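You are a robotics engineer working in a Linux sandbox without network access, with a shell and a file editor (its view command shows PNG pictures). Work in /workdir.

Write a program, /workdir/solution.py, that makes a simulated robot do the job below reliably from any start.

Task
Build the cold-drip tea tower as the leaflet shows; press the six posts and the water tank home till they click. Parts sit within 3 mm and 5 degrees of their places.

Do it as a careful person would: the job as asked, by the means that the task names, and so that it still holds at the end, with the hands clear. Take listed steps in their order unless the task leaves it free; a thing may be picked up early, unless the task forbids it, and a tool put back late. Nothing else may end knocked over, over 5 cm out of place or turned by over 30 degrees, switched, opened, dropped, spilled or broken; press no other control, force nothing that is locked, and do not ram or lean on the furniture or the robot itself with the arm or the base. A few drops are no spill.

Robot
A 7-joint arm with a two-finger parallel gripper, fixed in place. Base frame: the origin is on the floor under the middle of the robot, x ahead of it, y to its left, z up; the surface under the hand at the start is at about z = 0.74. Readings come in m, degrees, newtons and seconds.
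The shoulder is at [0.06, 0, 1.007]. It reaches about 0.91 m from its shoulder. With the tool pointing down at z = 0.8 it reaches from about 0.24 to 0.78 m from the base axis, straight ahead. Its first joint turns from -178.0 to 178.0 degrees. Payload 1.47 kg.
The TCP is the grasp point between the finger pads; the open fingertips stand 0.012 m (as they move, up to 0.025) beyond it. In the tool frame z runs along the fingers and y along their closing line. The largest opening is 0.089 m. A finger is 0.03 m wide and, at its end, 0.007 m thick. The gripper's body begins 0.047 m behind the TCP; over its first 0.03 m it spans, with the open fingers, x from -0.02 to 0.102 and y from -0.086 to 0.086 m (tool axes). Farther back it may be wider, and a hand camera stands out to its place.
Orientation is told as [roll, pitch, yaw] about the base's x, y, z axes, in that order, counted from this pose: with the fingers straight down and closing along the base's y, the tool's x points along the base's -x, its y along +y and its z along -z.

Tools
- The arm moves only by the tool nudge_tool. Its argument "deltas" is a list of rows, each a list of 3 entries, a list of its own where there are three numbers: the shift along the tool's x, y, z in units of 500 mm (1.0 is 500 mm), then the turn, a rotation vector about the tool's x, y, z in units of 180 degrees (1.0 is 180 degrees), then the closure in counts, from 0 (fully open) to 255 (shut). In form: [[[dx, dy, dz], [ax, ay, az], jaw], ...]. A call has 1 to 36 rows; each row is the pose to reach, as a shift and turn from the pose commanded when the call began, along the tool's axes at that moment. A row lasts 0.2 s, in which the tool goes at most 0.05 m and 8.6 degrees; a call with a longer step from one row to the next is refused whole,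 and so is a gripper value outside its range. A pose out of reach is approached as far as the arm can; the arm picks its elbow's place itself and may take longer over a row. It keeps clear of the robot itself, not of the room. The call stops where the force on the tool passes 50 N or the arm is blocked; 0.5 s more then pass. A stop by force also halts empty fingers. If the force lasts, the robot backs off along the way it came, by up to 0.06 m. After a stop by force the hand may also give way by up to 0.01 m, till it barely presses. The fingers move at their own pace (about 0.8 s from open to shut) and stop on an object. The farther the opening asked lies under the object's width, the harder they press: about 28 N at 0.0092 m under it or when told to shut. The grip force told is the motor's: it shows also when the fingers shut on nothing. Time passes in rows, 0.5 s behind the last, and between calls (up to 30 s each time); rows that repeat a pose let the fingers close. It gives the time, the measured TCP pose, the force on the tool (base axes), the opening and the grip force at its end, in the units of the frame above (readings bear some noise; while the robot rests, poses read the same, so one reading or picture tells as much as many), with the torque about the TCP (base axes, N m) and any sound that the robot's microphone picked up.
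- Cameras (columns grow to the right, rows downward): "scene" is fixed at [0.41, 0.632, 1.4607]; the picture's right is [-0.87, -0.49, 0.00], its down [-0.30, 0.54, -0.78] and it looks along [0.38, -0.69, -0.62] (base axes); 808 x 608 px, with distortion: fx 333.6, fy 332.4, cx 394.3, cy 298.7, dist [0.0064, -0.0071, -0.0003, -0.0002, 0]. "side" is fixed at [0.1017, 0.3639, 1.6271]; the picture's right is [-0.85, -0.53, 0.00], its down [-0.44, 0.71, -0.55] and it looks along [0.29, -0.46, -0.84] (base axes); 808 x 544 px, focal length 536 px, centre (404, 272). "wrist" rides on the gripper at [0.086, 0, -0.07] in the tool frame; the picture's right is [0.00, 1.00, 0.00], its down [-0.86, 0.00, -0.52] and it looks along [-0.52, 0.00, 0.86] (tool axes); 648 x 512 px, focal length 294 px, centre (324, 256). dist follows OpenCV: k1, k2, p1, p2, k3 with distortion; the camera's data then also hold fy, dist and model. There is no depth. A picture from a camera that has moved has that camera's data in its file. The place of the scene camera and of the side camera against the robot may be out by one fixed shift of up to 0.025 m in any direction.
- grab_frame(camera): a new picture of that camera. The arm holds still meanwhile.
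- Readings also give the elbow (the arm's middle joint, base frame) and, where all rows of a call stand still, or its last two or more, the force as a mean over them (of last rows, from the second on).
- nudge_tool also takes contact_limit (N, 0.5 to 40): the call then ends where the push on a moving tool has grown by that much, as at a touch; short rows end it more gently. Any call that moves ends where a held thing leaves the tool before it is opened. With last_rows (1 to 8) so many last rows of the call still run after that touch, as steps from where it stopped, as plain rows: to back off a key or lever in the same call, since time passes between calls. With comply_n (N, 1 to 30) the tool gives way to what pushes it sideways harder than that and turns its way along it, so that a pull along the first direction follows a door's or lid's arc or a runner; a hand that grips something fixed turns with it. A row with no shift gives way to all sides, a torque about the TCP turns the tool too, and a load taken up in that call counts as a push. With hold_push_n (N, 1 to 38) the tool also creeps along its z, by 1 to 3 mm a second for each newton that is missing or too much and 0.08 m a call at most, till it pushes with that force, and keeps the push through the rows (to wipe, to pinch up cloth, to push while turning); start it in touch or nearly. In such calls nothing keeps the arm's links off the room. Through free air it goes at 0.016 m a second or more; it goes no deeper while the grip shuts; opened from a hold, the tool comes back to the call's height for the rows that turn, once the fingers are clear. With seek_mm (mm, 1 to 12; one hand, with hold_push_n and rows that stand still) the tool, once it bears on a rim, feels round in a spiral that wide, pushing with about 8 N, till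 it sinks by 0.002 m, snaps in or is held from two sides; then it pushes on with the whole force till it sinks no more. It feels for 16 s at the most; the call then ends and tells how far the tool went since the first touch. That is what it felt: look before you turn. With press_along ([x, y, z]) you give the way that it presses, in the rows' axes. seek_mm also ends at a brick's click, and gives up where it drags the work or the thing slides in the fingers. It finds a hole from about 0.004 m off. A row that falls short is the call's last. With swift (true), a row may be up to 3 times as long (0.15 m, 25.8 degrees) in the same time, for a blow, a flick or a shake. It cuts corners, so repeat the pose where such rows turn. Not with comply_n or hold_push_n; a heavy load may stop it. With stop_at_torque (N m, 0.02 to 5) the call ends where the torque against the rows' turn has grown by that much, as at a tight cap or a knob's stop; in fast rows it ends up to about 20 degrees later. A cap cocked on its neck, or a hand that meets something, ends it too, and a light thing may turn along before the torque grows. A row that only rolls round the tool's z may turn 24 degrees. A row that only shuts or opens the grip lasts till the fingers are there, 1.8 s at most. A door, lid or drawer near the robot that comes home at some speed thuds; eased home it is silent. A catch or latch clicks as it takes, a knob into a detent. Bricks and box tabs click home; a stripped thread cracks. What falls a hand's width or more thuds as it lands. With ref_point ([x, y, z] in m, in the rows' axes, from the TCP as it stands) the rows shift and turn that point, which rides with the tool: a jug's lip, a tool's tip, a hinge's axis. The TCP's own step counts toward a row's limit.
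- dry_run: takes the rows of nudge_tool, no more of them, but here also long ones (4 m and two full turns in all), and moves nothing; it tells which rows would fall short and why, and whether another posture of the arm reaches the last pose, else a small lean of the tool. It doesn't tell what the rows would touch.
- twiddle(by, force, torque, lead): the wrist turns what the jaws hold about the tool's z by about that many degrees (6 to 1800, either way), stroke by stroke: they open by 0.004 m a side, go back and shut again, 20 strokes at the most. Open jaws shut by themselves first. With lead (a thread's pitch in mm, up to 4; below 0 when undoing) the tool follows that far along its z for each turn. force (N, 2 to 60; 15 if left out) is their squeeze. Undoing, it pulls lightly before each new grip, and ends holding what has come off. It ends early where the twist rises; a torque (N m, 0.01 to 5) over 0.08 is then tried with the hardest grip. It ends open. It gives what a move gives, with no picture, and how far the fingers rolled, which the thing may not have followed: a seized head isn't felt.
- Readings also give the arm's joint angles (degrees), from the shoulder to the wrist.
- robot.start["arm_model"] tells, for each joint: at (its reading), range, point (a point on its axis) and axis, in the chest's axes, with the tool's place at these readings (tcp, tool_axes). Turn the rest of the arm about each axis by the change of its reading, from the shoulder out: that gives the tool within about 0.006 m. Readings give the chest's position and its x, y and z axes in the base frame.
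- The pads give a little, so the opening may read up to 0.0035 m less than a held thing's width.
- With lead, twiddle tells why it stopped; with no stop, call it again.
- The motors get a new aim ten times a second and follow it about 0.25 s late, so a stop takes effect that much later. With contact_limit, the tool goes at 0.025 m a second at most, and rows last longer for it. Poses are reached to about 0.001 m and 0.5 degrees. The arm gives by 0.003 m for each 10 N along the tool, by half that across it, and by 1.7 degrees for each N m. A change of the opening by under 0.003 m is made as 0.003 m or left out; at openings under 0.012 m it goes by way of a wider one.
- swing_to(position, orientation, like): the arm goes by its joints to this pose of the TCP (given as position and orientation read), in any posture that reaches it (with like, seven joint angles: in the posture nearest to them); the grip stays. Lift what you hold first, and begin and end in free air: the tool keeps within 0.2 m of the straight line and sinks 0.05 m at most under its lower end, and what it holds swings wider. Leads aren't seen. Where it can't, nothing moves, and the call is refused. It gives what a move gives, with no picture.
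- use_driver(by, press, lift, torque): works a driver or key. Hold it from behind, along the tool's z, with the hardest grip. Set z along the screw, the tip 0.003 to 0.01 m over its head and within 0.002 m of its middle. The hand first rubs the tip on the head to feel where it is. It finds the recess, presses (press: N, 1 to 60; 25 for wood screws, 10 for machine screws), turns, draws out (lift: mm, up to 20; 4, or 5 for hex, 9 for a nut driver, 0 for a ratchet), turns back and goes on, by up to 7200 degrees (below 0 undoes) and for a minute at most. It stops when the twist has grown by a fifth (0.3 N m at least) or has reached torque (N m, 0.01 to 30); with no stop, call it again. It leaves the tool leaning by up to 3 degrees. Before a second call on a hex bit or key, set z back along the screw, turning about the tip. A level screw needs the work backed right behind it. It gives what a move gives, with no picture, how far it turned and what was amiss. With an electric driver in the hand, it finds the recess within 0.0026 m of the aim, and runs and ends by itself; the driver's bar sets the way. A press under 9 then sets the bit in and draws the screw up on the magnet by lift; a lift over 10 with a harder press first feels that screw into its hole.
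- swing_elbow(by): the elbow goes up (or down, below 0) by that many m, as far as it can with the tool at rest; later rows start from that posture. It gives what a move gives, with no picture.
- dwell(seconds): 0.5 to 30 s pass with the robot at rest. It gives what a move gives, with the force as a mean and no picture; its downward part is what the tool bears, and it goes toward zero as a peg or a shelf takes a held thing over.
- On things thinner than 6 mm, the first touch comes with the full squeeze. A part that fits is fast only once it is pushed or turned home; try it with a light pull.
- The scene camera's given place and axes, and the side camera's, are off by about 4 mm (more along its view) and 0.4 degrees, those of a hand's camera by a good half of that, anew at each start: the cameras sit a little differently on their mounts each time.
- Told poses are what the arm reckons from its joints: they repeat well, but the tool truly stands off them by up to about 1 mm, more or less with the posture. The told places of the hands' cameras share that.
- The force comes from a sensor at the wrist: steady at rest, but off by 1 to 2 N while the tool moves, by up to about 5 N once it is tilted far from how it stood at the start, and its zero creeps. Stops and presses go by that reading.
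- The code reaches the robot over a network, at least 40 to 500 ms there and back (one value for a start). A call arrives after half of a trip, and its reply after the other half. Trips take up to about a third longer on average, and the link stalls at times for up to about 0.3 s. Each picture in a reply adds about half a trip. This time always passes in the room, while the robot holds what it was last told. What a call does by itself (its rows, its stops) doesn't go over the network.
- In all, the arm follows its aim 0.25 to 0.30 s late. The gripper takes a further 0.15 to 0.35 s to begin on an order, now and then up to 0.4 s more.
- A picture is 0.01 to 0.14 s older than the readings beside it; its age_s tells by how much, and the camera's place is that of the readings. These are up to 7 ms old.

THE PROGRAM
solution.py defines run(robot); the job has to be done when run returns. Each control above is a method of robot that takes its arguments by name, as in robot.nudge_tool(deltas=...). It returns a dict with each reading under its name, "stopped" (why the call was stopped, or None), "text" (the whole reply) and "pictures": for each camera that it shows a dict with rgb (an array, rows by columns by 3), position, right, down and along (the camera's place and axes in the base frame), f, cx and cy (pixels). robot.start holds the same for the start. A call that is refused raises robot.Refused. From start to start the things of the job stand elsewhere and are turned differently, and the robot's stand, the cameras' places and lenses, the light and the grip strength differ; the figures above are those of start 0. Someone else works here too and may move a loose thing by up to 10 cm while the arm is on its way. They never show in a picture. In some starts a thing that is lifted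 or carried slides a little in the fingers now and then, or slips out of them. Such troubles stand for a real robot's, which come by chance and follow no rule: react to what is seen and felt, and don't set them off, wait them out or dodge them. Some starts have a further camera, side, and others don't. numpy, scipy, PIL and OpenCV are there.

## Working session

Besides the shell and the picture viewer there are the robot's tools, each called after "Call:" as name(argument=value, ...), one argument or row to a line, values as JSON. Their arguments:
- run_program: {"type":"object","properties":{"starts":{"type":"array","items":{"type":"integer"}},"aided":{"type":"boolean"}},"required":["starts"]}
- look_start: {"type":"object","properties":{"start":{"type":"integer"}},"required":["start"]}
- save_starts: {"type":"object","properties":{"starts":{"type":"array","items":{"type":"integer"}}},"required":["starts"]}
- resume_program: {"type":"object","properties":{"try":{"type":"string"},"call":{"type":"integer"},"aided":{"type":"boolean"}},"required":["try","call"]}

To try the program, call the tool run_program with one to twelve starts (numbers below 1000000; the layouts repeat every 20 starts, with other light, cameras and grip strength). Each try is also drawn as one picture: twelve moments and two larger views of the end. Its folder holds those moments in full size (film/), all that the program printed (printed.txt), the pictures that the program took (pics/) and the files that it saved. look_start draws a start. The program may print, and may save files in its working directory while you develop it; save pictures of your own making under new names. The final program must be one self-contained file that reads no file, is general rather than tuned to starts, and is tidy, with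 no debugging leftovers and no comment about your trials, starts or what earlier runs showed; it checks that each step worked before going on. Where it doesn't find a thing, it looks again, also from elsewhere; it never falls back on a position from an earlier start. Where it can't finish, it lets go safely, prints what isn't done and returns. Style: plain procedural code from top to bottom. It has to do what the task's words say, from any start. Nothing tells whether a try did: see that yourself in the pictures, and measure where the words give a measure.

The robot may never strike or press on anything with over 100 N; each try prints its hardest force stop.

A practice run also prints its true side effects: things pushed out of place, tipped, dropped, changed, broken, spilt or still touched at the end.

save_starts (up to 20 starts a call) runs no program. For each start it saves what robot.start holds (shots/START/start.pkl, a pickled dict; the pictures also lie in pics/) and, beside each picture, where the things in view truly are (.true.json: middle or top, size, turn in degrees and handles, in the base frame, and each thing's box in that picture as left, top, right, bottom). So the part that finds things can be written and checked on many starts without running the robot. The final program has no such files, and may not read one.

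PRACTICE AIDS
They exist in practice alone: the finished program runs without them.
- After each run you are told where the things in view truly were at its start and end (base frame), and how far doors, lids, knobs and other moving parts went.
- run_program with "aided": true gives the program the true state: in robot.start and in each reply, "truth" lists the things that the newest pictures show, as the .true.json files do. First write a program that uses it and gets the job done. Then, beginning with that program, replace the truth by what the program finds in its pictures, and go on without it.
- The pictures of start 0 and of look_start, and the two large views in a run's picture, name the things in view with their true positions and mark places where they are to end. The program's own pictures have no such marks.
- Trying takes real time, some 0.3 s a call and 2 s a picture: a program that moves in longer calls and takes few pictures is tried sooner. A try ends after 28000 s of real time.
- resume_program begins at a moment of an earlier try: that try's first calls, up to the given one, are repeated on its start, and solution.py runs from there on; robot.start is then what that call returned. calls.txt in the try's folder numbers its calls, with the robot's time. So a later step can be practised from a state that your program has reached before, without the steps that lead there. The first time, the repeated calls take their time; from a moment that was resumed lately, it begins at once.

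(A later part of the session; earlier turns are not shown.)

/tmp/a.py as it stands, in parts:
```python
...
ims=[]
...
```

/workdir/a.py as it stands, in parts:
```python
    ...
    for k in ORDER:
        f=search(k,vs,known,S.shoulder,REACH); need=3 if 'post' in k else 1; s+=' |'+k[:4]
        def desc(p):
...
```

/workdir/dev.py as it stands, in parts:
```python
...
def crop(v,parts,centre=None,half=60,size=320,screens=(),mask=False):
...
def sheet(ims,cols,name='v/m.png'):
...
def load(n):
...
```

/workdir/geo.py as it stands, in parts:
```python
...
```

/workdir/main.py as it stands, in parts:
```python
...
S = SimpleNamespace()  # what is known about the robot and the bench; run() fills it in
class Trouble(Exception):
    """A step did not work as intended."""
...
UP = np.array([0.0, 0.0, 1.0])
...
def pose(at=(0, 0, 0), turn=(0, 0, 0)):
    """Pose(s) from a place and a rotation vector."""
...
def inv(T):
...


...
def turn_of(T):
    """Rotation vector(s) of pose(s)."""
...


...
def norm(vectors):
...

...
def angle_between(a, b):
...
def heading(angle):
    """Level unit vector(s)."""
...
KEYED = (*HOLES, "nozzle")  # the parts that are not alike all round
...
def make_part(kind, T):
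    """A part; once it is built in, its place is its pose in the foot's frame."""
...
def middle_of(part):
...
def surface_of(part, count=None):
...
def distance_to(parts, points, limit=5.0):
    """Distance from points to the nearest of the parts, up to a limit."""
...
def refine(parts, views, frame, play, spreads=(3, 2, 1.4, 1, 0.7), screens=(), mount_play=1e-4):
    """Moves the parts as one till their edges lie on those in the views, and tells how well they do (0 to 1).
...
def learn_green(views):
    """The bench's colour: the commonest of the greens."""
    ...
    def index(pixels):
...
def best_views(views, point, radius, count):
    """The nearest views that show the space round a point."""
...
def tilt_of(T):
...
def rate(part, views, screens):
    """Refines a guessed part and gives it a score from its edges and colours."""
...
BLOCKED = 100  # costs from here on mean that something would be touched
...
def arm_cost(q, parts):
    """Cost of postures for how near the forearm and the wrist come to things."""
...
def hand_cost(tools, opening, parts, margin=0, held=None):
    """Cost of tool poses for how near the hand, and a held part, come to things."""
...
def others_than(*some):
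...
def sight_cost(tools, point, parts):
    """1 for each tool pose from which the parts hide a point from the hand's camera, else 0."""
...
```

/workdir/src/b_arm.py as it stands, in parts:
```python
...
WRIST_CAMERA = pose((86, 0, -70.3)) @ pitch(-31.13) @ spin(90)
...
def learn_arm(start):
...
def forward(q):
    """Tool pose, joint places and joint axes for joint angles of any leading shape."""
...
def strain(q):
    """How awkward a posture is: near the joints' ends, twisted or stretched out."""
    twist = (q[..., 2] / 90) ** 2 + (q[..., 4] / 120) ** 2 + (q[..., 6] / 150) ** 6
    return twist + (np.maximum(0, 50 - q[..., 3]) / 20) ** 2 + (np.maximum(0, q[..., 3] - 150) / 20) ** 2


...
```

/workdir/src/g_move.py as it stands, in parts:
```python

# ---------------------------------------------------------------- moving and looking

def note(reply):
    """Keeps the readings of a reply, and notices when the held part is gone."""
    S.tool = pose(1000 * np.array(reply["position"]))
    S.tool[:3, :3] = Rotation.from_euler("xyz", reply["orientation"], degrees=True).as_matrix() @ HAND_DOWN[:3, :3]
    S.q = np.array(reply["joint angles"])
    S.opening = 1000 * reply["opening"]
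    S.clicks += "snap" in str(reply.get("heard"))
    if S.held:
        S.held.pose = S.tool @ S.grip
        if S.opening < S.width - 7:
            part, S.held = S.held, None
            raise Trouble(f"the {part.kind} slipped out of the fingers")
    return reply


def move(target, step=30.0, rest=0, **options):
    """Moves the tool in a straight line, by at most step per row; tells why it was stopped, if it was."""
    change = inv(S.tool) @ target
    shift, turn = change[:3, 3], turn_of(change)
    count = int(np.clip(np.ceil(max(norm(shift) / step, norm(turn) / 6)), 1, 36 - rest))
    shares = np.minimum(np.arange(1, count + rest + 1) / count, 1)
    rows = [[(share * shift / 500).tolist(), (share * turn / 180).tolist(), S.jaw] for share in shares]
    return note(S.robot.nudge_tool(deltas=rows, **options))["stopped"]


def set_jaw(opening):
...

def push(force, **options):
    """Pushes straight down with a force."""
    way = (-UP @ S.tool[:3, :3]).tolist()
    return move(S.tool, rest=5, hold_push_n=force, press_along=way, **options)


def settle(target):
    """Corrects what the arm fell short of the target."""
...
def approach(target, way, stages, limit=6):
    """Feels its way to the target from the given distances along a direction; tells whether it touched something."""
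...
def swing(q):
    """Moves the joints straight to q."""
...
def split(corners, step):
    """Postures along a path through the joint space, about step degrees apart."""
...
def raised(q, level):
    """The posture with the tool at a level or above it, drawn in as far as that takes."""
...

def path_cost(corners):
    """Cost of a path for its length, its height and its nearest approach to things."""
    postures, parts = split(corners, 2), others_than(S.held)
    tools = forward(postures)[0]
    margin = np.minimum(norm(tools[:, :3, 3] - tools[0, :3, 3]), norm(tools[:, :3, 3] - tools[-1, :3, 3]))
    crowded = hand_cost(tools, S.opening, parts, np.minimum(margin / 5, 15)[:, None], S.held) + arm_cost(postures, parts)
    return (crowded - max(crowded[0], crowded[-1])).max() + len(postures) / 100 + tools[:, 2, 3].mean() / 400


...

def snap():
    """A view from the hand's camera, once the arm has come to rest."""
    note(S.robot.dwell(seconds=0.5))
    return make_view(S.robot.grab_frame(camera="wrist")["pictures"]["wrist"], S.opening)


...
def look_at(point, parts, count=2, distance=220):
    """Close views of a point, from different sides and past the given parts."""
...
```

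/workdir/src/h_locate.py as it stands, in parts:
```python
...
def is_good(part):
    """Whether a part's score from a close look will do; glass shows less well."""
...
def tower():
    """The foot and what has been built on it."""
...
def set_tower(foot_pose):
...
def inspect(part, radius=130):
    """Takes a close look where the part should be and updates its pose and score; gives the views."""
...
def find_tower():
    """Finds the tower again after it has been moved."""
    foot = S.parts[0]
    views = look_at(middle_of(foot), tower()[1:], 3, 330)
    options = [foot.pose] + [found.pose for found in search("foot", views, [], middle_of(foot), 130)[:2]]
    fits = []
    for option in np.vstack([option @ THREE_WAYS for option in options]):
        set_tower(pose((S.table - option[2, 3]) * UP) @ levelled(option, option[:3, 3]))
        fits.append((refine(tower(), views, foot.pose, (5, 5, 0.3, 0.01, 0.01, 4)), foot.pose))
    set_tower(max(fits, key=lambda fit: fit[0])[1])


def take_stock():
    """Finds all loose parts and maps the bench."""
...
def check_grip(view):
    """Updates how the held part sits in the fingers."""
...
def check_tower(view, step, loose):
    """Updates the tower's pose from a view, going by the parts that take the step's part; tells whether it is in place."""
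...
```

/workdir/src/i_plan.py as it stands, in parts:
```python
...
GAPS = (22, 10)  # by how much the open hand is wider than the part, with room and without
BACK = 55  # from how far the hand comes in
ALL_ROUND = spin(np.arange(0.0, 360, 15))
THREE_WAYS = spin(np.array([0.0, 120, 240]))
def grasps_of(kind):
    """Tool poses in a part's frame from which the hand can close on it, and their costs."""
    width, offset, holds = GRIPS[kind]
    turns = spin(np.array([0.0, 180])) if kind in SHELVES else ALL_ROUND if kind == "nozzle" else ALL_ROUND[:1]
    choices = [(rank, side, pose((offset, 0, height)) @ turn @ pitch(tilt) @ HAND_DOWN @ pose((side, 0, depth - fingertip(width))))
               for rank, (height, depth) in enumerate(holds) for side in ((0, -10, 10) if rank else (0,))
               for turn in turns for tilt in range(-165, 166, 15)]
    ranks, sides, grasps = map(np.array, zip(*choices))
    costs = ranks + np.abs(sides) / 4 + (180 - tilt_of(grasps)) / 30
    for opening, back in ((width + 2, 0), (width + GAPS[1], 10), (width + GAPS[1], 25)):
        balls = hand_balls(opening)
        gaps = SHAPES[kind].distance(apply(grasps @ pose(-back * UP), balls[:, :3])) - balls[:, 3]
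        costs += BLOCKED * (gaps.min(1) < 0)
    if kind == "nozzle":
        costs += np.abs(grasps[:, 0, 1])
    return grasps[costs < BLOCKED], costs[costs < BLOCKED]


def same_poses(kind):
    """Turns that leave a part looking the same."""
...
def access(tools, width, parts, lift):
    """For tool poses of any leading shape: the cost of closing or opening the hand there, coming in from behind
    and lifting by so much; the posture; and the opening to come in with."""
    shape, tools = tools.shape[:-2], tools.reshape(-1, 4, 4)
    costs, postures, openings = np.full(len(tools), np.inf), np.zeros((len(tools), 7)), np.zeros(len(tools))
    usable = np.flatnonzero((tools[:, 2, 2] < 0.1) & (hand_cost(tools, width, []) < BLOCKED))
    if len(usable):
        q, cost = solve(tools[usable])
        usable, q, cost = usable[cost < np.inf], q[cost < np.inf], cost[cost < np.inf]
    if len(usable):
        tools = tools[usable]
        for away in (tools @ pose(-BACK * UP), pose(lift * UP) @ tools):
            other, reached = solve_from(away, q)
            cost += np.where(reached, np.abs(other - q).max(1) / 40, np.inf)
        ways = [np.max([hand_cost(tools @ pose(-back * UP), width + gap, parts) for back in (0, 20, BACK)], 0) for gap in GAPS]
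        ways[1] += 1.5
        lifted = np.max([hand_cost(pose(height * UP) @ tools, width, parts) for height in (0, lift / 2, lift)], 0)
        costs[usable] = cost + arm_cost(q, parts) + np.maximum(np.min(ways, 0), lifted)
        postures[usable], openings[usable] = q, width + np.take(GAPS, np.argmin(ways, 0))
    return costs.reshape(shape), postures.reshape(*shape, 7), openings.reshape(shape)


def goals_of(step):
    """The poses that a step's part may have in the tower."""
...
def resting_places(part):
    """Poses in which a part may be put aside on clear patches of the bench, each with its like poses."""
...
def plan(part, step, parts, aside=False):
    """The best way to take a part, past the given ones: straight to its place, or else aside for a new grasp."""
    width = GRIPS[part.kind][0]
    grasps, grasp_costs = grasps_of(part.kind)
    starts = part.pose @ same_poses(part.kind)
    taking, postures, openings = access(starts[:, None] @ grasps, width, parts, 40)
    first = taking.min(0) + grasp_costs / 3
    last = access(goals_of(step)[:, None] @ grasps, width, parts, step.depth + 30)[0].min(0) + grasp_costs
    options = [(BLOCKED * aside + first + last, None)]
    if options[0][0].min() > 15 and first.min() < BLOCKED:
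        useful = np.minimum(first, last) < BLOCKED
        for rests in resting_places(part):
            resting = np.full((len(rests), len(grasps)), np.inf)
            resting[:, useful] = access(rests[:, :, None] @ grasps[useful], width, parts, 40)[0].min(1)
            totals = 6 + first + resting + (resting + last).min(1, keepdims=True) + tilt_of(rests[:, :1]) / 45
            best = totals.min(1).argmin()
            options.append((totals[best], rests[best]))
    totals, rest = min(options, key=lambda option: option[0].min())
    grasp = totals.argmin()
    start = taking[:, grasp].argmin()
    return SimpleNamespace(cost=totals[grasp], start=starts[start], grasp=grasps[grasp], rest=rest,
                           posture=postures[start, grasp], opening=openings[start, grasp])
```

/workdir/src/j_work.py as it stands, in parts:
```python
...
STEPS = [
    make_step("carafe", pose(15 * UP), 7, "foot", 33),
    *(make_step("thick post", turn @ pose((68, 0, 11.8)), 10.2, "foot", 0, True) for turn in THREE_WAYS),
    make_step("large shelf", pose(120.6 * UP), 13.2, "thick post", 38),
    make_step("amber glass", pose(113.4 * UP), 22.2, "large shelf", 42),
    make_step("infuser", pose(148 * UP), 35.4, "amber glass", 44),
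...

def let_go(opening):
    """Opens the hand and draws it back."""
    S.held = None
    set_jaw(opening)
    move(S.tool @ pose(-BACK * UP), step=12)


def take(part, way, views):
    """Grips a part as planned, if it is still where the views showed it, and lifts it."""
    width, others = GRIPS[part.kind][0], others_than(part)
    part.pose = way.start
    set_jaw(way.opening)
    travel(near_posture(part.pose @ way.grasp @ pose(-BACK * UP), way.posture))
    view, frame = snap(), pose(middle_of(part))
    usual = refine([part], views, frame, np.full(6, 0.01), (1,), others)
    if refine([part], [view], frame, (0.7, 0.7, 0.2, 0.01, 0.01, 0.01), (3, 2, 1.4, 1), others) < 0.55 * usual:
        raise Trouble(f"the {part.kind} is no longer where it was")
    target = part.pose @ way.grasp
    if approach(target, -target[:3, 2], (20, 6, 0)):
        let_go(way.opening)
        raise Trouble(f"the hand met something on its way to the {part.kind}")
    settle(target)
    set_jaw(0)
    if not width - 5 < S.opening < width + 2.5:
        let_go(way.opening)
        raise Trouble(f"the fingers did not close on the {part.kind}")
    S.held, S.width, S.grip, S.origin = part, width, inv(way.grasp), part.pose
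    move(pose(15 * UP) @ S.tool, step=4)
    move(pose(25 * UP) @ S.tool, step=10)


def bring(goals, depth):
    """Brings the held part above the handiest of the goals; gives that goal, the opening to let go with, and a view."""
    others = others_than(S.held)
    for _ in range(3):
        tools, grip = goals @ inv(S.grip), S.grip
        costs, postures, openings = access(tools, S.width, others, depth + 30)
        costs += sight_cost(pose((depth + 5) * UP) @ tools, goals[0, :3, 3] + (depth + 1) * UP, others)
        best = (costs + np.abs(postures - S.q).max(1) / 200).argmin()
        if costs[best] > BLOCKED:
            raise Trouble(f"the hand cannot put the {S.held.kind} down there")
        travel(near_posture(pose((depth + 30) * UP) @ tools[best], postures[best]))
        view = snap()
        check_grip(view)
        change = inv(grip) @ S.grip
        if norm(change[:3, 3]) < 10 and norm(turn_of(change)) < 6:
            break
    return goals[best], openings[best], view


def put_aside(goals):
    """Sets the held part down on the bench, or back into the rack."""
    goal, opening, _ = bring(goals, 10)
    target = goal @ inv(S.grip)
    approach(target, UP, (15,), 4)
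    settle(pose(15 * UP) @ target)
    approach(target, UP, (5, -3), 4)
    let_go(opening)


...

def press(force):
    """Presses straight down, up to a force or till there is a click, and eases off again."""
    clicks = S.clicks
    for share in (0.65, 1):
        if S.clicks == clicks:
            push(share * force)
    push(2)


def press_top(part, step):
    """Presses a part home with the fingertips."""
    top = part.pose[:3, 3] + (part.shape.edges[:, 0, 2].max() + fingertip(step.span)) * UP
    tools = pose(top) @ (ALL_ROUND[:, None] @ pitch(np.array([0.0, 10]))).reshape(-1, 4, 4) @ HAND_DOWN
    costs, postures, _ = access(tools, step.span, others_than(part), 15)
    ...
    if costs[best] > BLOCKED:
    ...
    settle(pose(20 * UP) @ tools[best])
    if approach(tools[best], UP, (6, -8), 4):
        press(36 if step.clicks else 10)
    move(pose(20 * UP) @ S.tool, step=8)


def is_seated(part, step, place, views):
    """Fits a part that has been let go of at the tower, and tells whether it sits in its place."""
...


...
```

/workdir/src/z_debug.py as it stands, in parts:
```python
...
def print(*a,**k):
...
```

```bash
cd /workdir; cat runs/01[1-4]*/log.txt | grep -o "stop: .*| heard [A-Za-z, ]*" | sed 's/row [0-9]*/row N/; s/[0-9.]* N/X N/' | sort | uniq -c | sort -rn; grep -h -B2 -A1 "seek_mm" runs/01[1-4]*/log.txt | grep -v "stop:" | cut -c1-260 | head -120
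```

```text
     62 stop: stopped in rowX N: the force on the tool changed by as much as was asked; the commanded pose now lies on the ro | heard None F 
     44 stop:X None | heard snap F 
     12 stop: stopped in rowX N: it sank and bears again, or is held from two sides; the commanded pose is now the measured o | heard None F 
      2 stop: stopped in rowX N: the held thing left the tool; the commanded pose is now the measured one | heard None F 
      1 stop: the force on the tool passed its limit at X N (the readings are from after the stop); the commanded pose is n | heard None F 
 692   approach [11.6  8.6  4.3 -2. ] True off [ 0.3 -0.4  9.3] 0.2 F [0.0, -0.6, 0.7]
 706   push 10 {'seek_mm': 3} moved [  3.    1.3 -10.1] F [0.1, -0.5, 0.3] ['stopped in row 6: it sank and bears again, or is held from two sides; the commanded pose is now the measured one']
--
1543   approach [11.6  8.6  4.3 -2. ] True off [-0.6 -0.2  9.2] 0.4 F [-0.3, 0.6, 0.5]
1582   push 10 {'seek_mm': 3} moved [ 1.5  2.9 -1.1] F [-1.8, -1.5, 6.9] []
1587   approach [15.6] False off [ 0.3 -0.3 15.5] 0.4 F [0.0, 1.1, -0.2]
--
1602   approach [11.6  8.6  4.3 -2. ] True off [-0.1  0.3  8.3] 0.3 F [-0.2, 0.8, 0.6]
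1619   push 10 {'seek_mm': 3} moved [ -4.6   2.4 -10. ] F [-0.4, 0.2, 2.1] ['stopped in row 6: it sank and bears again, or is held from two sides; the commanded pose is now the measured one']
--
1764   approach [11.6  8.6  4.3 -2. ] True off [-0.5 -0.2 10.5] 0.2 F [-0.7, 0.2, 0.8]
1814   push 10 {'seek_mm': 3} moved [  0.7   2.9 -11. ] F [-0.5, -1.7, 7.9] []
--
2103   approach [13.2 10.2  5.1 -2. ] True off [ 0.2 -0.4 13.3] 0.2 F [3.4, 1.3, 1.9]
2117   push 10 {'seek_mm': 3} moved [ 0.  -2.2 -9.6] F [2.6, 0.9, 3.8] ['stopped in row 6: it sank and bears again, or is held from two sides; the commanded pose is now the measured one']
2122   push 19.5 {} moved [ 0.5  0.2 -1.4] F [-1.4, 0.3, 19.3] 
--
1163   approach [11.2  8.2  4.1 -2. ] True off [ 0.2 -0.1  8.3] 0.2 F [0.1, -0.1, -0.2]
1167   push 10 {'seek_mm': 3} moved [ 0.6 -0.7 -9. ] F [-0.2, -0.7, 1.4] ['stopped in row 6: it sank and bears again, or is held from two sides; the commanded pose is now the measured one']
--
1227   approach [11.2  8.2  4.1 -2. ] True off [-0.1 -0.2  8.1] 0.1 F [0.1, 0.1, -0.5]
1250   push 10 {'seek_mm': 3} moved [ 0.7  2.  -9.8] F [-4.6, -4.8, 8.7] []
--
1549   approach [11.6  8.6  4.3 -2. ] True off [ 0.7  0.1 10.7] 0.4 F [0.2, 0.1, 0.4]
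1581   push 10 {'seek_mm': 3} moved [ 1.6  0.2 -1.5] F [0.3, 1.7, 7.0] []
1584   approach [15.6] False off [ 0.1  0.3 16.3] 0.1 F [0.7, 0.3, -0.7]
--
1667   approach [11.6  8.6  4.3 -2. ] True off [ 0.7 -0.3  7.7] 0.2 F [0.7, 0.0, 0.1]
1707   push 10 {'seek_mm': 3} moved [  0.3   1.9 -10.6] F [-3.2, -5.1, 8.7] []
--
1097   approach [ 8.   5.   2.5 -2. ] True off [-0.3  0.6  5. ] 0.4 F [-0.2, 0.6, -0.3]
1108   push 10 {'seek_mm': 3} moved [-2.8  0.6 -5.1] F [0.6, 0.6, 0.4] ['stopped in row 6: it sank and bears again, or is held from two sides; the commanded pose is now the measured one']
1114  tower v36 True fits 0.79 0.79 change [-0.3  0. ] -0.02
--
1169   approach [11.2  8.2  4.1 -2. ] True off [0.6 0.  8.1] 0.5 F [0.3, 0.0, -0.2]
1192   push 10 {'seek_mm': 3} moved [  1.6  -0.4 -10.8] F [-4.8, 1.4, 7.9] []
1195   push 19.5 {} moved [ 1.5  0.9 -0.6] F [-9.0, 1.2, 19.1] 
--
1261   approach [11.2  8.2  4.1 -2. ] True off [0.2 0.4 9. ] 0.1 F [0.4, 0.1, 0.5]
1268   push 10 {'seek_mm': 3} moved [  0.8  -2.4 -10. ] F [0.1, 0.6, 1.4] ['stopped in row 6: it sank and bears again, or is held from two sides; the commanded pose is now the measured one']
--
1682   approach [11.6  8.6  4.3 -2. ] True off [ 0.3 -0.5  9.9] 0.1 F [0.0, -0.3, 1.1]
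1721   push 10 {'seek_mm': 3} moved [ 2.   1.6 -2.1] F [-2.2, 2.5, 8.7] []
1726   approach [15.6] False off [ 0.1  0.2 16. ] 0.1 F [0.5, -0.1, 0.1]
--
1744   approach [11.6  8.6  4.3 -2. ] True off [-0.1 -0.   8.4] 0.3 F [0.4, 0.2, 0.4]
1766   push 10 {'seek_mm': 3} moved [ -2.4  -2.  -10.4] F [0.4, -0.2, 1.4] ['stopped in row 6: it sank and bears again, or is held from two sides; the commanded pose is now the measured one']
--
1866   approach [11.6  8.6  4.3 -2. ] True off [ 0.3 -0.2  9.6] 0.1 F [0.4, 0.0, 1.3]
1920   push 10 {'seek_mm': 3} moved [ 0.9 -2.1 -1.6] F [1.7, 3.3, 7.9] []
1926   approach [15.6] False off [ 0.2  0.2 15.5] 0.3 F [0.8, 0.2, 0.2]
--
1950   approach [11.6  8.6  4.3 -2. ] True off [ 0.4 -0.6  8.3] 0.3 F [0.0, 0.4, 0.9]
1974   push 10 {'seek_mm': 3} moved [-3.5  2.2 -9.9] F [0.3, 0.1, 1.1] ['stopped in row 6: it sank and bears again, or is held from two sides; the commanded pose is now the measured one']
--
2071   approach [11.6  8.6  4.3 -2. ] True off [0.6 0.1 9.9] 0.1 F [-0.4, -0.2, 1.7]
2118   push 10 {'seek_mm': 3} moved [ 1.8 -1.8 -1.6] F [2.5, 0.6, 7.4] []
2124   approach [15.6] False off [-0.2  1.  16.5] 0.1 F [0.0, 0.0, 0.5]
--
2144   approach [11.6  8.6  4.3 -2. ] True off [0.2 0.5 8.1] 0.3 F [-0.1, 0.4, 0.7]
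2150   push 10 {'seek_mm': 3} moved [ 0.8 -0.5 -9. ] F [-0.6, 0.2, 1.8] ['stopped in row 6: it sank and bears again, or is held from two sides; the commanded pose is now the measured one']
--
2055   approach [11.6  8.6  4.3 -2. ] True off [-0.2 -0.1  9.8] 0.3 F [-0.3, -0.6, 0.4]
2081   push 10 {'seek_mm': 3} moved [  0.7  -3.3 -10.8] F [-0.4, 0.2, 1.6] ['stopped in row 6: it sank and bears again, or is held from two sides; the commanded pose is now the measured one']
--
1723   approach [11.6  8.6  4.3 -2. ] True off [0.5 0.1 9.4] 0.5 F [0.7, 0.0, 0.0]
1776   push 10 {'seek_mm': 3} moved [  2.5   0.9 -10.6] F [-1.9, -0.9, 7.0] []
--
1268   approach [11.2  8.2  4.1 -2. ] True off [-0.2  0.4  8.5] 0.2 F [-0.1, -0.3, 0.2]
1277   push 10 {'seek_mm': 3} moved [ -2.8  -0.9 -10.3] F [-0.1, -0.5, 1.2] ['stopped in row 6: it sank and bears again, or is held from two sides; the commanded pose is now the measured one']
--
1599   approach [11.6  8.6  4.3 -2. ] True off [0.1 0.1 9.7] 0.2 F [-0.1, 0.1, 0.9]
1631   push 10 {'seek_mm': 3} moved [ 1.3  3.2 -0.9] F [-0.7, -2.5, 8.1] []
1635   approach [15.6] False off [ 0.6 -0.1 16.4] 0.2 F [-0.2, 0.1, -0.2]
--
1649   approach [11.6  8.6  4.3 -2. ] True off [0.1 0.4 8.4] 0.4 F [0.1, 0.2, 0.7]
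1679   push 10 {'seek_mm': 3} moved [ -0.8   1.3 -10.7] F [-0.3, -0.4, 1.3] ['stopped in row 6: it sank and bears again, or is held from two sides; the commanded pose is now the measured one']
--
1849   approach [11.6  8.6  4.3 -2. ] True off [-0.2 -0.   9.3] 0.3 F [0.1, 0.1, 0.7]
1897   push 10 {'seek_mm': 3} moved [ 3.1 -2.2 -1.2] F [-2.4, 1.5, 7.3] []
1902   approach [15.6] False off [-0.   0.7 16.6] 0.2 F [0.0, 0.1, 0.1]
--
1924   approach [11.6  8.6  4.3 -2. ] True off [0.2 0.1 8.3] 0.4 F [0.2, -0.2, 0.6]
1969   push 10 {'seek_mm': 3} moved [ 0.8  3.2 -1.2] F [-2.9, -0.5, 7.9] []
1974   push 19.5 {} moved [ 0.2  1.8 -0.9] F [-5.1, -1.3, 18.6] 
```

```bash
cd /workdir; cat o1.txt o2.txt; python - <<'E'
import pickle,json,glob
f=sorted(glob.glob('shots/0/pics/*wrist*.true.json'))[0]; print(open(f).read()[:1200])
E
```

```text
20 79s  |larg 0.71 > 0.39[small] |smal 0.72 > 0.29- |lid 0.44(12,136) > 0.37(15,0) |thic 0.53 0.51 0.38- > 0.33[thin ] |thic 0.33[thin ] 0.32[thin ] 0.28[thin ] > 0.28[foot] |thic 0.32- 0.28[foot] 0.27- > 0.25- |thin 0.28- 0.27- 0.26- > 0.25- |thin 0.25- 0.25- 0.25- > 0.20- |thin 0.23- 0.20- 0.19- > 0.17- |infu 0.64 > 0.40(25,88) |nozz 0.60(7,0) > 0.21(21,61) |tank 0.49 > 0.23(21,159) |dish 0.74 > 0.46(35,5) |ambe 0.58 > 0.42- |cara 0.50 > 0.24-
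30 74s  |larg 0.62 > 0.25[small] |smal 0.49 > 0.24- |lid 0.65 > 0.36- |thic 0.48 0.48 0.47 > 0.31- |thic 0.31- 0.27- 0.25- > 0.22- |thic 0.22- 0.21[thin ] 0.21[amber] > 0.20- |thin 0.46 0.46 0.27- > 0.26- |thin 0.26- 0.26- 0.21- > 0.20- |thin 0.20- 0.20- 0.19[foot] > 0.18[nozzl] |infu 0.59 > 0.29[tank] |nozz 0.69 > 0.14[lid] |tank 0.49(1,27) > 0.29- |dish 0.78 > 0.18- |ambe 0.48(13,178) > 0.40- |cara 0.35 > 0.20-
{"time_s": 0.0, "things": [{"name": "tower foot", "centre": [0.421, -0.123, 0.751], "size": [0.172, 0.172, 0.022], "yaw": 174.0, "tilt": 0, "foot_top_z": [0.74, 0.762], "box": [458, 225, 598, 334]}, {"name": "small carafe", "centre": [0.271, -0.059, 0.779], "size": [0.053, 0.053, 0.078], "yaw": 133.0, "tilt": 0, "foot_top_z": [0.74, 0.818], "box": [594, 148, 648, 207]}, {"name": "large oak shelf", "centre": [0.541, 0.152, 0.747], "size": [0.149, 0.133, 0.015], "yaw": 16.0, "tilt": 0, "foot_top_z": [0.74, 0.755], "box": [611, 312, 648, 381]}, {"name": "amber brewing glass", "centre": [0.599, -0.298, 0.775], "size": [0.052, 0.052, 0.07], "yaw": -60.0, "tilt": 0, "foot_top_z": [0.74, 0.81], "box": [368, 362, 407, 412]}, {"name": "steel infuser", "centre": [0.354, -0.485, 0.763], "size": [0.054, 0.054, 0.047], "yaw": 58.0, "tilt": 0, "foot_top_z": [0.74, 0.787], "box": [224, 223, 273, 276]}, {"name": "drip dish", "centre": [0.442, -0.498, 0.748], "size": [0.054, 0.054, 0.017], "yaw": 6.0, "tilt": 0, "foot_top_z": [0.74, 0.757], "box": [232, 279, 272, 314]}, {"name": "small oak shelf", "centre": [0.397, -0.311, 0.747], "size": [0.109, 0.098, 0.015], "yaw": 137.0, "tilt": 0, "foot_top_z"
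```

```bash
cd /workdir; export OMP_NUM_THREADS=1 OPENBLAS_NUM_THREADS=1; pkill -f a.py; sed -i "s/need=3 if 'post' in k else 1/need=1/" a.py
(timeout 2500 python a.py 20 21 22 23 24 25 26 27 28 29 > o1.txt 2>&1 &) ; (timeout 2500 python a.py 30 31 32 33 34 35 36 37 38 39 > o2.txt 2>&1 &); sleep 1; echo
```

```text
(no output)
```

```bash
cd /workdir; cat a5.py; echo ------; cat a6.py; grep -l seat.pkl *.py
```

```text
from dev import *
out=pickle.load(open('cg0.pkl','rb'))+pickle.load(open('cg1.pkl','rb'))
print('time',np.mean([o[5] for o in out]))
K=float(sys.argv[1])
def val(r): return r[0]*min(1,r[1]/.85)**.5-K*(norm(r[3][0]*[1,1,.3])+r[3][1])
for kind in GRIPS:
  line='%12s'%kind
  for mag in (0,-4,-12,4,12,2):
    rs=[o for o in out if o[1]==kind and o[2]==mag]
    best=np.array([max(o[4],key=val)[2] for o in rs])
    lat=norm(best[:,:2,3]); ax=np.abs(best[:,2,3])
    line+=' |%3d: %.1f %4.1f / %.1f %4.1f n%d'%(mag,*np.percentile(lat,[50,100]),*np.percentile(ax,[50,100]),((lat>3)|(ax>4)).sum())
  print(line)
------
from dev import *
out=[]
for r in ['012_start58','013_start41','013_start44','013_start47','013_start48','013_start49','013_start66']:
    L=pickle.load(open('runs/'+r+'/log.pkl','rb')); E=L[0]
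    for n in range(1,len(E)-1):
        if E[n-1][4] is not None and E[n][4] is None:
            kind=E[n-1][4][0]
            later=E[min(n+3,len(E)-1)][3]
            if len(later)!=len(E[n][3]): continue
            idx=[i for i,(a,b) in enumerate(zip(E[n][3],later)) if a[2] is None and b[2] is not None and a[0]==kind]
            if idx: out.append(dict(run=r,n=n,c=E[n][0],png=E[n][1],w=E[n][2],st=E[n][3],i=idx[0],place=later[idx[0]][2],mount=L[2],table=L[3],kind=kind))
pickle.dump(out,open('seat.pkl','wb'))
R={}
for h in out:
    S.mount_error,S.table=h['mount'],h['table']
    v=mk(dict(h['c'],rgb=cv2.imdecode(h['png'],1)),h['w'])
    S.parts=[]
    for k,T,pl in h['st']: S.parts.append(make_part(k,T)); S.parts[-1].place=pl
    p=S.parts[h['i']]; step=[s for s in STEPS if s.kind==p.kind][0]
    check_tower(v,step,p); goal=S.parts[0].pose@h['place']; fs=[]
    for dz in (0,2,4,8):
        p.pose=pose(dz*UP)@goal
        fs.append(refine([p],[v],p.pose,(.4,.4,.05,.1,.1,1 if p.kind in KEYED else .01),(3,2,1.4,1),tower()))
    p.pose=goal; f=refine([p],[v],p.pose,(.4,.4,1,.1,.1,1 if p.kind in KEYED else .01),(3,2,1.4,1),tower())
    R.setdefault(p.kind,[]).append(np.r_[fs,f,(inv(goal)@p.pose)[:3,3]])
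for k,r in R.items():
    r=np.array(r); print('%12s'%k,'f0',np.sort(r[:,0])[[0,1,len(r)//2,-1]],'ratio',np.median(r[:,1:4]/r[:,:1],0),(r[:,1:4]/r[:,:1]).max(0),'off',np.median(r[:,5:],0),r[:,5:].std(0))
a6.py
```

```bash
cd /workdir; python - <<'E'
import re
def sub(f,a,b,n=1):
    s=open(f).read(); assert s.count(a)>=1,(f,a); open(f,'w').write(s.replace(a,b)) 

sub('src/b_arm.py','''    """How awkward a posture is: near the joints' ends, twisted or stretched out."""
    twist = (q[..., 2] / 90) ** 2 + (q[..., 4] / 120) ** 2 + (q[..., 6] / 150) ** 6
    return twist + (np.maximum(0, 50 - q[..., 3]) / 20) ** 2 + (np.maximum(0, q[..., 3] - 150) / 20) ** 2
''','''    """How awkward a posture is: twisted, stretched out, folded up, or with a straight wrist."""
    twist = (q[..., 2] / 90) ** 2 + (q[..., 4] / 120) ** 2 + (q[..., 6] / 150) ** 6
    elbow = (np.maximum(0, np.abs(q[..., 3] - 100) - 50) / 20) ** 2
    return twist + elbow + (np.maximum(0, 20 - np.abs(q[..., 5])) / 10) ** 2
''')

sub('src/g_move.py','''        if S.opening < S.width - 7:
            part, S.held = S.held, None
            raise Trouble(f"the {part.kind} slipped out of the fingers")
    return reply
''','''        if S.opening < S.width - 7:
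            give_up_grip()
    return reply


def give_up_grip():
    """The held part has slipped out: draws the hand back, and expects the part where it would have fallen."""
    part = S.held
    let_go(S.width + 10)
    if norm((part.pose - S.origin)[:2, 3]) < 10:
        part.pose = S.origin
    elif norm((part.pose - S.parts[0].pose)[:2, 3]) > 100:
        part.pose = pose((S.table - surface_of(part)[:, 2].min()) * UP) @ part.pose
    raise Trouble(f"the {part.kind} slipped out of the fingers")
''')
sub('src/g_move.py','''def push(force''','''def let_go(opening):
    """Opens the hand and draws it back."""
    S.held = None
    set_jaw(opening)
    move(S.tool @ pose(-BACK * UP), step=12)


def push(force''')
sub('src/j_work.py','''def let_go(opening):
    """Opens the hand and draws it back."""
    S.held = None
    set_jaw(opening)
    move(S.tool @ pose(-BACK * UP), step=12)


''','')
sub('src/i_plan.py','''BACK = 55  # from how far the hand comes in
''','')
sub('src/g_move.py','''# ---------------------------------------------------------------- moving and looking

''','''# ---------------------------------------------------------------- moving and looking

BACK = 55  # from how far the hand comes in
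WRIST_BEND = 9  # a swing cannot end with a straighter wrist


''')
s=open('src/g_move.py').read()
a=s.index('def path_cost'); b=s.index('def snap')
s=s[:a]+'''def waypoints(corners):
    """The postures to swing to, one after the other, along a path."""
    postures = split(corners, 40)
    postures[:, 5] = np.copysign(np.maximum(np.abs(postures[:, 5]), WRIST_BEND), postures[:, 5])
    return postures


def path_cost(path):
    """Cost of a path for its length, its height, and for coming nearer to things than it must at its ends."""
    postures, parts = split([S.q, *path], 2), others_than(S.held)
    tools = forward(postures)[0]
    margin = np.minimum(norm(tools[:, :3, 3] - tools[0, :3, 3]), norm(tools[:, :3, 3] - tools[-1, :3, 3]))
    crowded = hand_cost(tools, S.opening, parts, np.minimum(margin / 5, 15)[:, None], S.held) + arm_cost(postures, parts)
    unavoidable = np.maximum(np.minimum.accumulate(crowded), np.minimum.accumulate(crowded[::-1])[::-1])
    return (crowded - unavoidable).max() + 2 * (crowded > BLOCKED).sum() + len(postures) / 100 + tools[:, 2, 3].mean() / 400


def travel(goal):
    """Takes the arm through free air to a posture."""
    for _ in range(3):
        paths = [[S.q, raised(S.q, level), raised(goal, level), goal] for level in S.table + np.arange(150, 480, 45)]
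        middle = np.array([(S.q[0] + goal[0]) / 2, -15, 0, 85, 0, 85, (S.q[6] + goal[6]) / 2])
        paths = [waypoints(path) for path in paths + [[*path[:2], middle, *path[2:]] for path in paths[::3]]]
        costs, start = [path_cost(path) for path in paths], S.q
        for k in np.argsort(costs):
            if costs[k] < BLOCKED / 2 and S.q is start:
                try:
                    for posture in paths[k]:
                        swing(posture)
                except S.robot.Refused:
                    continue
                if abs(goal[5]) < WRIST_BEND:
                    move(forward(goal)[0], step=10)
                return
        if S.q is start:
            break
    raise Trouble("there is no free way for the arm")


'''+s[b:]
open('src/g_move.py','w').write(s)

sub('src/i_plan.py','''            cost += np.where(reached, np.abs(other - q).max(1) / 40, np.inf)''','''            cost += np.where(reached, np.abs(other - q).max(1) / 40 + 2 * (np.abs(other[:, 5]) < WRIST_BEND), np.inf)''')
sub('src/i_plan.py','''    costs = ranks + np.abs(sides) / 4 + (180 - tilt_of(grasps)) / 30
''','''    slant = angle_between((grasps @ WRIST_CAMERA)[:, :3, 3], UP)  # seen end-on, a slide in the fingers hardly shows
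    costs = ranks + np.abs(sides) / 4 + (180 - tilt_of(grasps)) / 30 + np.maximum(0, 36 - slant) / 8
''')
sub('src/i_plan.py','''    first = taking.min(0) + grasp_costs / 3
''','''    first = taking.min(0) + grasp_costs / 3 + S.failures * S.chance.random(len(grasps))
''')
sub('src/h_locate.py','''    set_tower(max(fits, key=lambda fit: fit[0])[1])''','''    set_tower(max(fits, key=lambda fit: fit[0])[1])''')

s=open('src/j_work.py').read()
a=s.index('    set_jaw(0)\n'); 
s=s.replace('    set_jaw(0)\n','    set_jaw(width - 14)\n')
s=s.replace('costs += sight_cost(','costs += 5 * sight_cost(')
a=s.index('def put_aside'); b=s.index('def press(')
s=s[:a]+'''def set_down(target, depth):
    """Lowers the hand till the held part bears, feeling for the hole if that is too soon; tells whether it went in."""
    approach(target, UP, (depth + 1, depth - 2, depth / 2 - 1, -2, -7), 5)
    if S.tool[2, 3] - target[2, 3] > 3.5:
        push(10, seek_mm=5)
    return S.tool[2, 3] - target[2, 3] < max(4.5, 0.45 * depth)


def put_aside(goals):
    """Sets the held part down on the bench, or back into the rack."""
    goal, opening, _ = bring(goals, 15)
    approach(goal @ inv(S.grip), UP, (22,), 4)
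    settle(pose(20 * UP) @ goal @ inv(S.grip))
    if "post" in S.held.kind and tilt_of(goal) < 10:
        set_down(goal @ inv(S.grip), 14)
    else:
        approach(goal @ inv(S.grip), UP, (8, 2, -4, -10), 4)
    let_go(opening)


def lower_into(step, place):
    """Lines the held part up with its place and lowers it; tells whether it has entered."""
    def target():
        return S.parts[0].pose @ place @ inv(S.grip)

    for _ in range(3):
        approach(target(), UP, (step.depth + 7,))
        settle(pose((step.depth + 6) * UP) @ target())
        view = snap()
        check_grip(view)
        if not check_tower(view, step, S.held):
            break
        settle(pose((step.depth + 5) * UP) @ target())
        if set_down(target(), step.depth):
            return True
        move(pose(10 * UP) @ S.tool, step=4)
    move(pose(30 * UP) @ S.tool, step=8)
    return False


'''+s[b:]
a=s.index('def press('); b=s.index('def press_top')
s=s[:a]+'''def press(force):
    """Presses straight down, up to a force or till there is a click, and eases off again."""
    for share in (0.65, 1):
        if not S.clicked:
            push(share * force)
    push(2)


'''+s[b:]
s=s.replace('''    if approach(tools[best], UP, (6, -8), 4):
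        press(36 if step.clicks else 10)
    move(pose(20 * UP) @ S.tool, step=8)
''','''    touched = approach(tools[best], UP, (6, -8), 4)
    if touched:
        press(36 if step.clicks else 10)
    move(pose(20 * UP) @ S.tool, step=8)
    return touched
''').replace('"""Presses a part home with the fingertips."""','"""Presses a part home with the fingertips; tells whether they found it."""')
a=s.index('def is_seated'); 
s=s[:a]+'''def check_seat(part, step, goal, views):
    """Fits a part that has been let go of at its goal; tells whether it is lined up with it, and whether it is down."""
    starts = [pose(height * UP) for height in np.arange(0, step.depth + 2, 3)]
    starts += [pose(4 * UP + 2 * way, 8 * np.cross(way, UP)) for way in heading(np.arange(0.0, 360, 60))]
    fits = []
    for start in starts:
        part.pose, cocked = goal @ start, tilt_of(start) > 1
        play = np.append(np.multiply((0.5, 0.5, 1.5, 0.5, 0.5), 1 + 3 * cocked), 2 if part.kind in KEYED else 0.01)
        fit = refine([part], views, part.pose, play, screens=tower())
        fits.append((fit + 0.05 * (start is starts[0]) - 0.05 * cocked, part.pose))
    fit, part.pose = max(fits, key=lambda fit: fit[0])
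    off = inv(goal) @ part.pose
    lined_up = fit > 0.38 and norm(off[:2, 3]) < 2.5 and norm(turn_of(off)) < 4
    return lined_up, lined_up and -5 < off[2, 3] < 2


def finish(part, step, views):
    """Checks a part that has been let go of at its place, and presses it home if need be; tells whether it is home."""
    goals = goals_of(step)
    place = inv(S.parts[0].pose) @ goals[norm(turn_of(inv(goals) @ part.pose)).argmin()]
    pressed = False
    for look in range(3):
        if look or not views:
            views = look_at(middle_of(part), tower())
        for view in views:
            check_tower(view, step, part)
        lined_up, down = check_seat(part, step, S.parts[0].pose @ place, views)
        if not S.clicked and lined_up and not pressed and (step.clicks or look and not down):
            pressed = press_top(part, step)
        if S.clicked or down and (pressed or not step.clicks):
            part.place, part.pose = place, S.parts[0].pose @ place
            return True
        if look and not lined_up:
            break
    return False


def build_in(step):
    """Puts the held part into the tower, presses it home if need be, and checks it."""
    part = S.held
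    for _ in range(3):
        goal, opening, view = bring(goals_of(step), step.depth)
        place = inv(S.parts[0].pose) @ goal
        if check_tower(view, step, part) and lower_into(step, place):
            break
        find_tower()
    else:
        raise Trouble(f"the {part.kind} does not go in")
    if step.clicks:
        press(30)
    let_go(opening)
    if not finish(part, step, [snap()]):
        raise Trouble(f"the {part.kind} does not sit in its place")


def loose_part(kind):
    return next(part for part in S.parts if part.kind == kind and part.place is None)


def locate(kind):
    """A loose part of a kind as it lies now, with close views of it."""
    views = inspect(loose_part(kind))
    if not is_good(loose_part(kind)):
        take_stock()
        views = inspect(loose_part(kind))
    return loose_part(kind), views


def in_the_way(part, step):
    """The loose part that lies on this one or leaves the hand no room, if any."""
    loose = others_than(part, *tower())
    for other in loose:
        if distance_to([other], surface_of(part) + np.array([6, 12, 20])[:, None, None] * UP).min() < -1:
            return other
    points = np.vstack([surface_of(part), surface_of(S.parts[0])])
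    near = [other for other in loose if distance_to([other], points, 50.0).min() < 40]
    if near and plan(part, step, others_than(part)).cost > BLOCKED:
        return next((other for other in near if plan(part, step, others_than(part, other)).cost < BLOCKED), None)
    return None


def work_on(step):
    """Takes a step's part to its place, or makes the move that is needed first; tells whether the step is done."""
    part = loose_part(step.kind)
    off = (part.pose - goals_of(step)[0])[:3, 3]
    if norm(off[:2]) < 15 and off[2] > -15 and finish(part, step, []):
        return True
    obstacle = in_the_way(part, step)
    if obstacle:
        step = next(later for later in STEPS if later.kind == obstacle.kind)
    part, views = locate(step.kind)
    way = plan(part, step, others_than(part), aside=bool(obstacle))
    if way.cost > BLOCKED:
        raise Trouble(f"there is no way to take the {part.kind}")
    take(part, way, views)
    if way.rest is not None:
        put_aside(way.rest)
        return False
    build_in(step)
    return True


def free_hand():
    """What the hand holds goes back to where it was taken from, or else onto a clear patch of the bench."""
    if S.held:
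        patches = [rests.reshape(-1, 4, 4) for rests in resting_places(S.held)]
        for goals in (S.origin @ same_poses(S.held.kind), *patches):
            try:
                if S.held:
                    put_aside(goals)
            except (Trouble, S.robot.Refused) as trouble:
                print(f"Setting down did not work: {trouble}.")
    if S.held:
        approach(S.tool, -UP, np.linspace(0, surface_of(S.held)[:, 2].min() - S.table + 10, 8)[1:], 4)
        let_go(S.width + 10)


def do_step(step):
    """Works on a step till it is done; where it keeps going wrong, the whole bench is looked over anew."""
    S.clicked, S.failures = False, 0
    for _ in range(10):
        try:
            if work_on(step):
                return
        except (Trouble, S.robot.Refused) as trouble:
            print(f"Trying again: {trouble}.")
            S.failures += 1
            free_hand()
            if S.failures % 3 == 0:
                take_stock()
    raise Trouble(f"the {step.kind} could not be put in")


def run(robot):
    S.robot, S.held, S.parts, S.clutter, S.clicked = robot, None, [], None, False
    S.mount_error, S.table, S.chance = np.eye(4), 740.0, np.random.default_rng(0)
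    learn_arm(robot.start)
    note(robot.start)
    done = 0
    try:
        take_stock()
        for step in STEPS:
            do_step(step)
            done += 1
        move(pose(40 * UP) @ S.tool)
        print("The tower is built.")
    except (Trouble, robot.Refused) as trouble:
        print(f"Stopping: {trouble}. Not built in: {', '.join(step.kind for step in STEPS[done:])}.")
'''
open('src/j_work.py','w').write(s)
sub('src/g_move.py','''    S.clicks += "snap" in str(reply.get("heard"))''','''    S.clicked |= "snap" in str(reply.get("heard"))''')
E
cat o1.txt o2.txt
```

```text
20 86s  |larg 0.71 > 0.39[small] |smal 0.72 > 0.29- |lid 0.44(12,136) > 0.37(15,0) |thic 0.53 > 0.51 |thic 0.51 > 0.38- |thic 0.39- > 0.33[thin ] |thin 0.59 > 0.58 |thin 0.58 > 0.55 |thin 0.56 > 0.28[foot] |infu 0.64 > 0.40(25,81) |nozz 0.60(7,0) > 0.25- |tank 0.49 > 0.23(21,159) |dish 0.74 > 0.46(35,5) |ambe 0.58 > 0.43- |cara 0.50 > 0.24-
30 77s  |larg 0.62 > 0.25[small] |smal 0.49 > 0.24- |lid 0.65 > 0.36- |thic 0.48 > 0.48 |thic 0.48 > 0.47 |thic 0.47 > 0.31- |thin 0.46 > 0.45 |thin 0.45 > 0.45 |thin 0.46 > 0.26- |infu 0.59 > 0.29[tank] |nozz 0.66 > 0.29- |tank 0.49(1,27) > 0.29- |dish 0.78 > 0.18- |ambe 0.53 > 0.43- |cara 0.35 > 0.21-
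```

```bash
cd /workdir; export OMP_NUM_THREADS=1 OPENBLAS_NUM_THREADS=1; cat > t1.py <<'E'
from dev import *
GT=pickle.load(open('gt.pkl','rb'))
n=int(sys.argv[1])
vs,_=load(n); vs=[v for v in vs if v.tag!='foot']; gt=[make_part(*a) for a in GT[n][0]]; S.mount_error=GT[n][1]; learn_green(vs)
ims=[]
for p in gt:
    if p.kind in sys.argv[2:]:
        bv=best_views(vs,middle_of(p),p.shape.radius,4)
        T=p.pose
        rate(p,vs,[]); print(p.kind,middle_of(p),p.score,tilt_of(T),tilt_of(p.pose),norm((p.pose-T)[:3,3]))
        ims+=[crop(v,[p],None,80,300) for v in (bv*4)[:4]]
sheet(ims,4)
E
python t1.py 20 lid "thick post"
```

```text
lid [ 261.3  -226.8   734.64] 0.3439094487733143 0.003640048997582884 0.0036239436948354376 15.588189229886847
thick post [331.88 197.43 808.  ] 0.3995298167415452 0.003647406153949618 0.0036620148177562047 0.20374925295537244
thick post [339.02 146.06 807.69] 0.5113511333489595 0.0036614135334214586 0.00363439006487148 0.37169377086333877
thick post [346.39  94.51 807.43] 0.513688905209805 0.0036242907497651606 0.003665964456700584 0.4923355477284374
```

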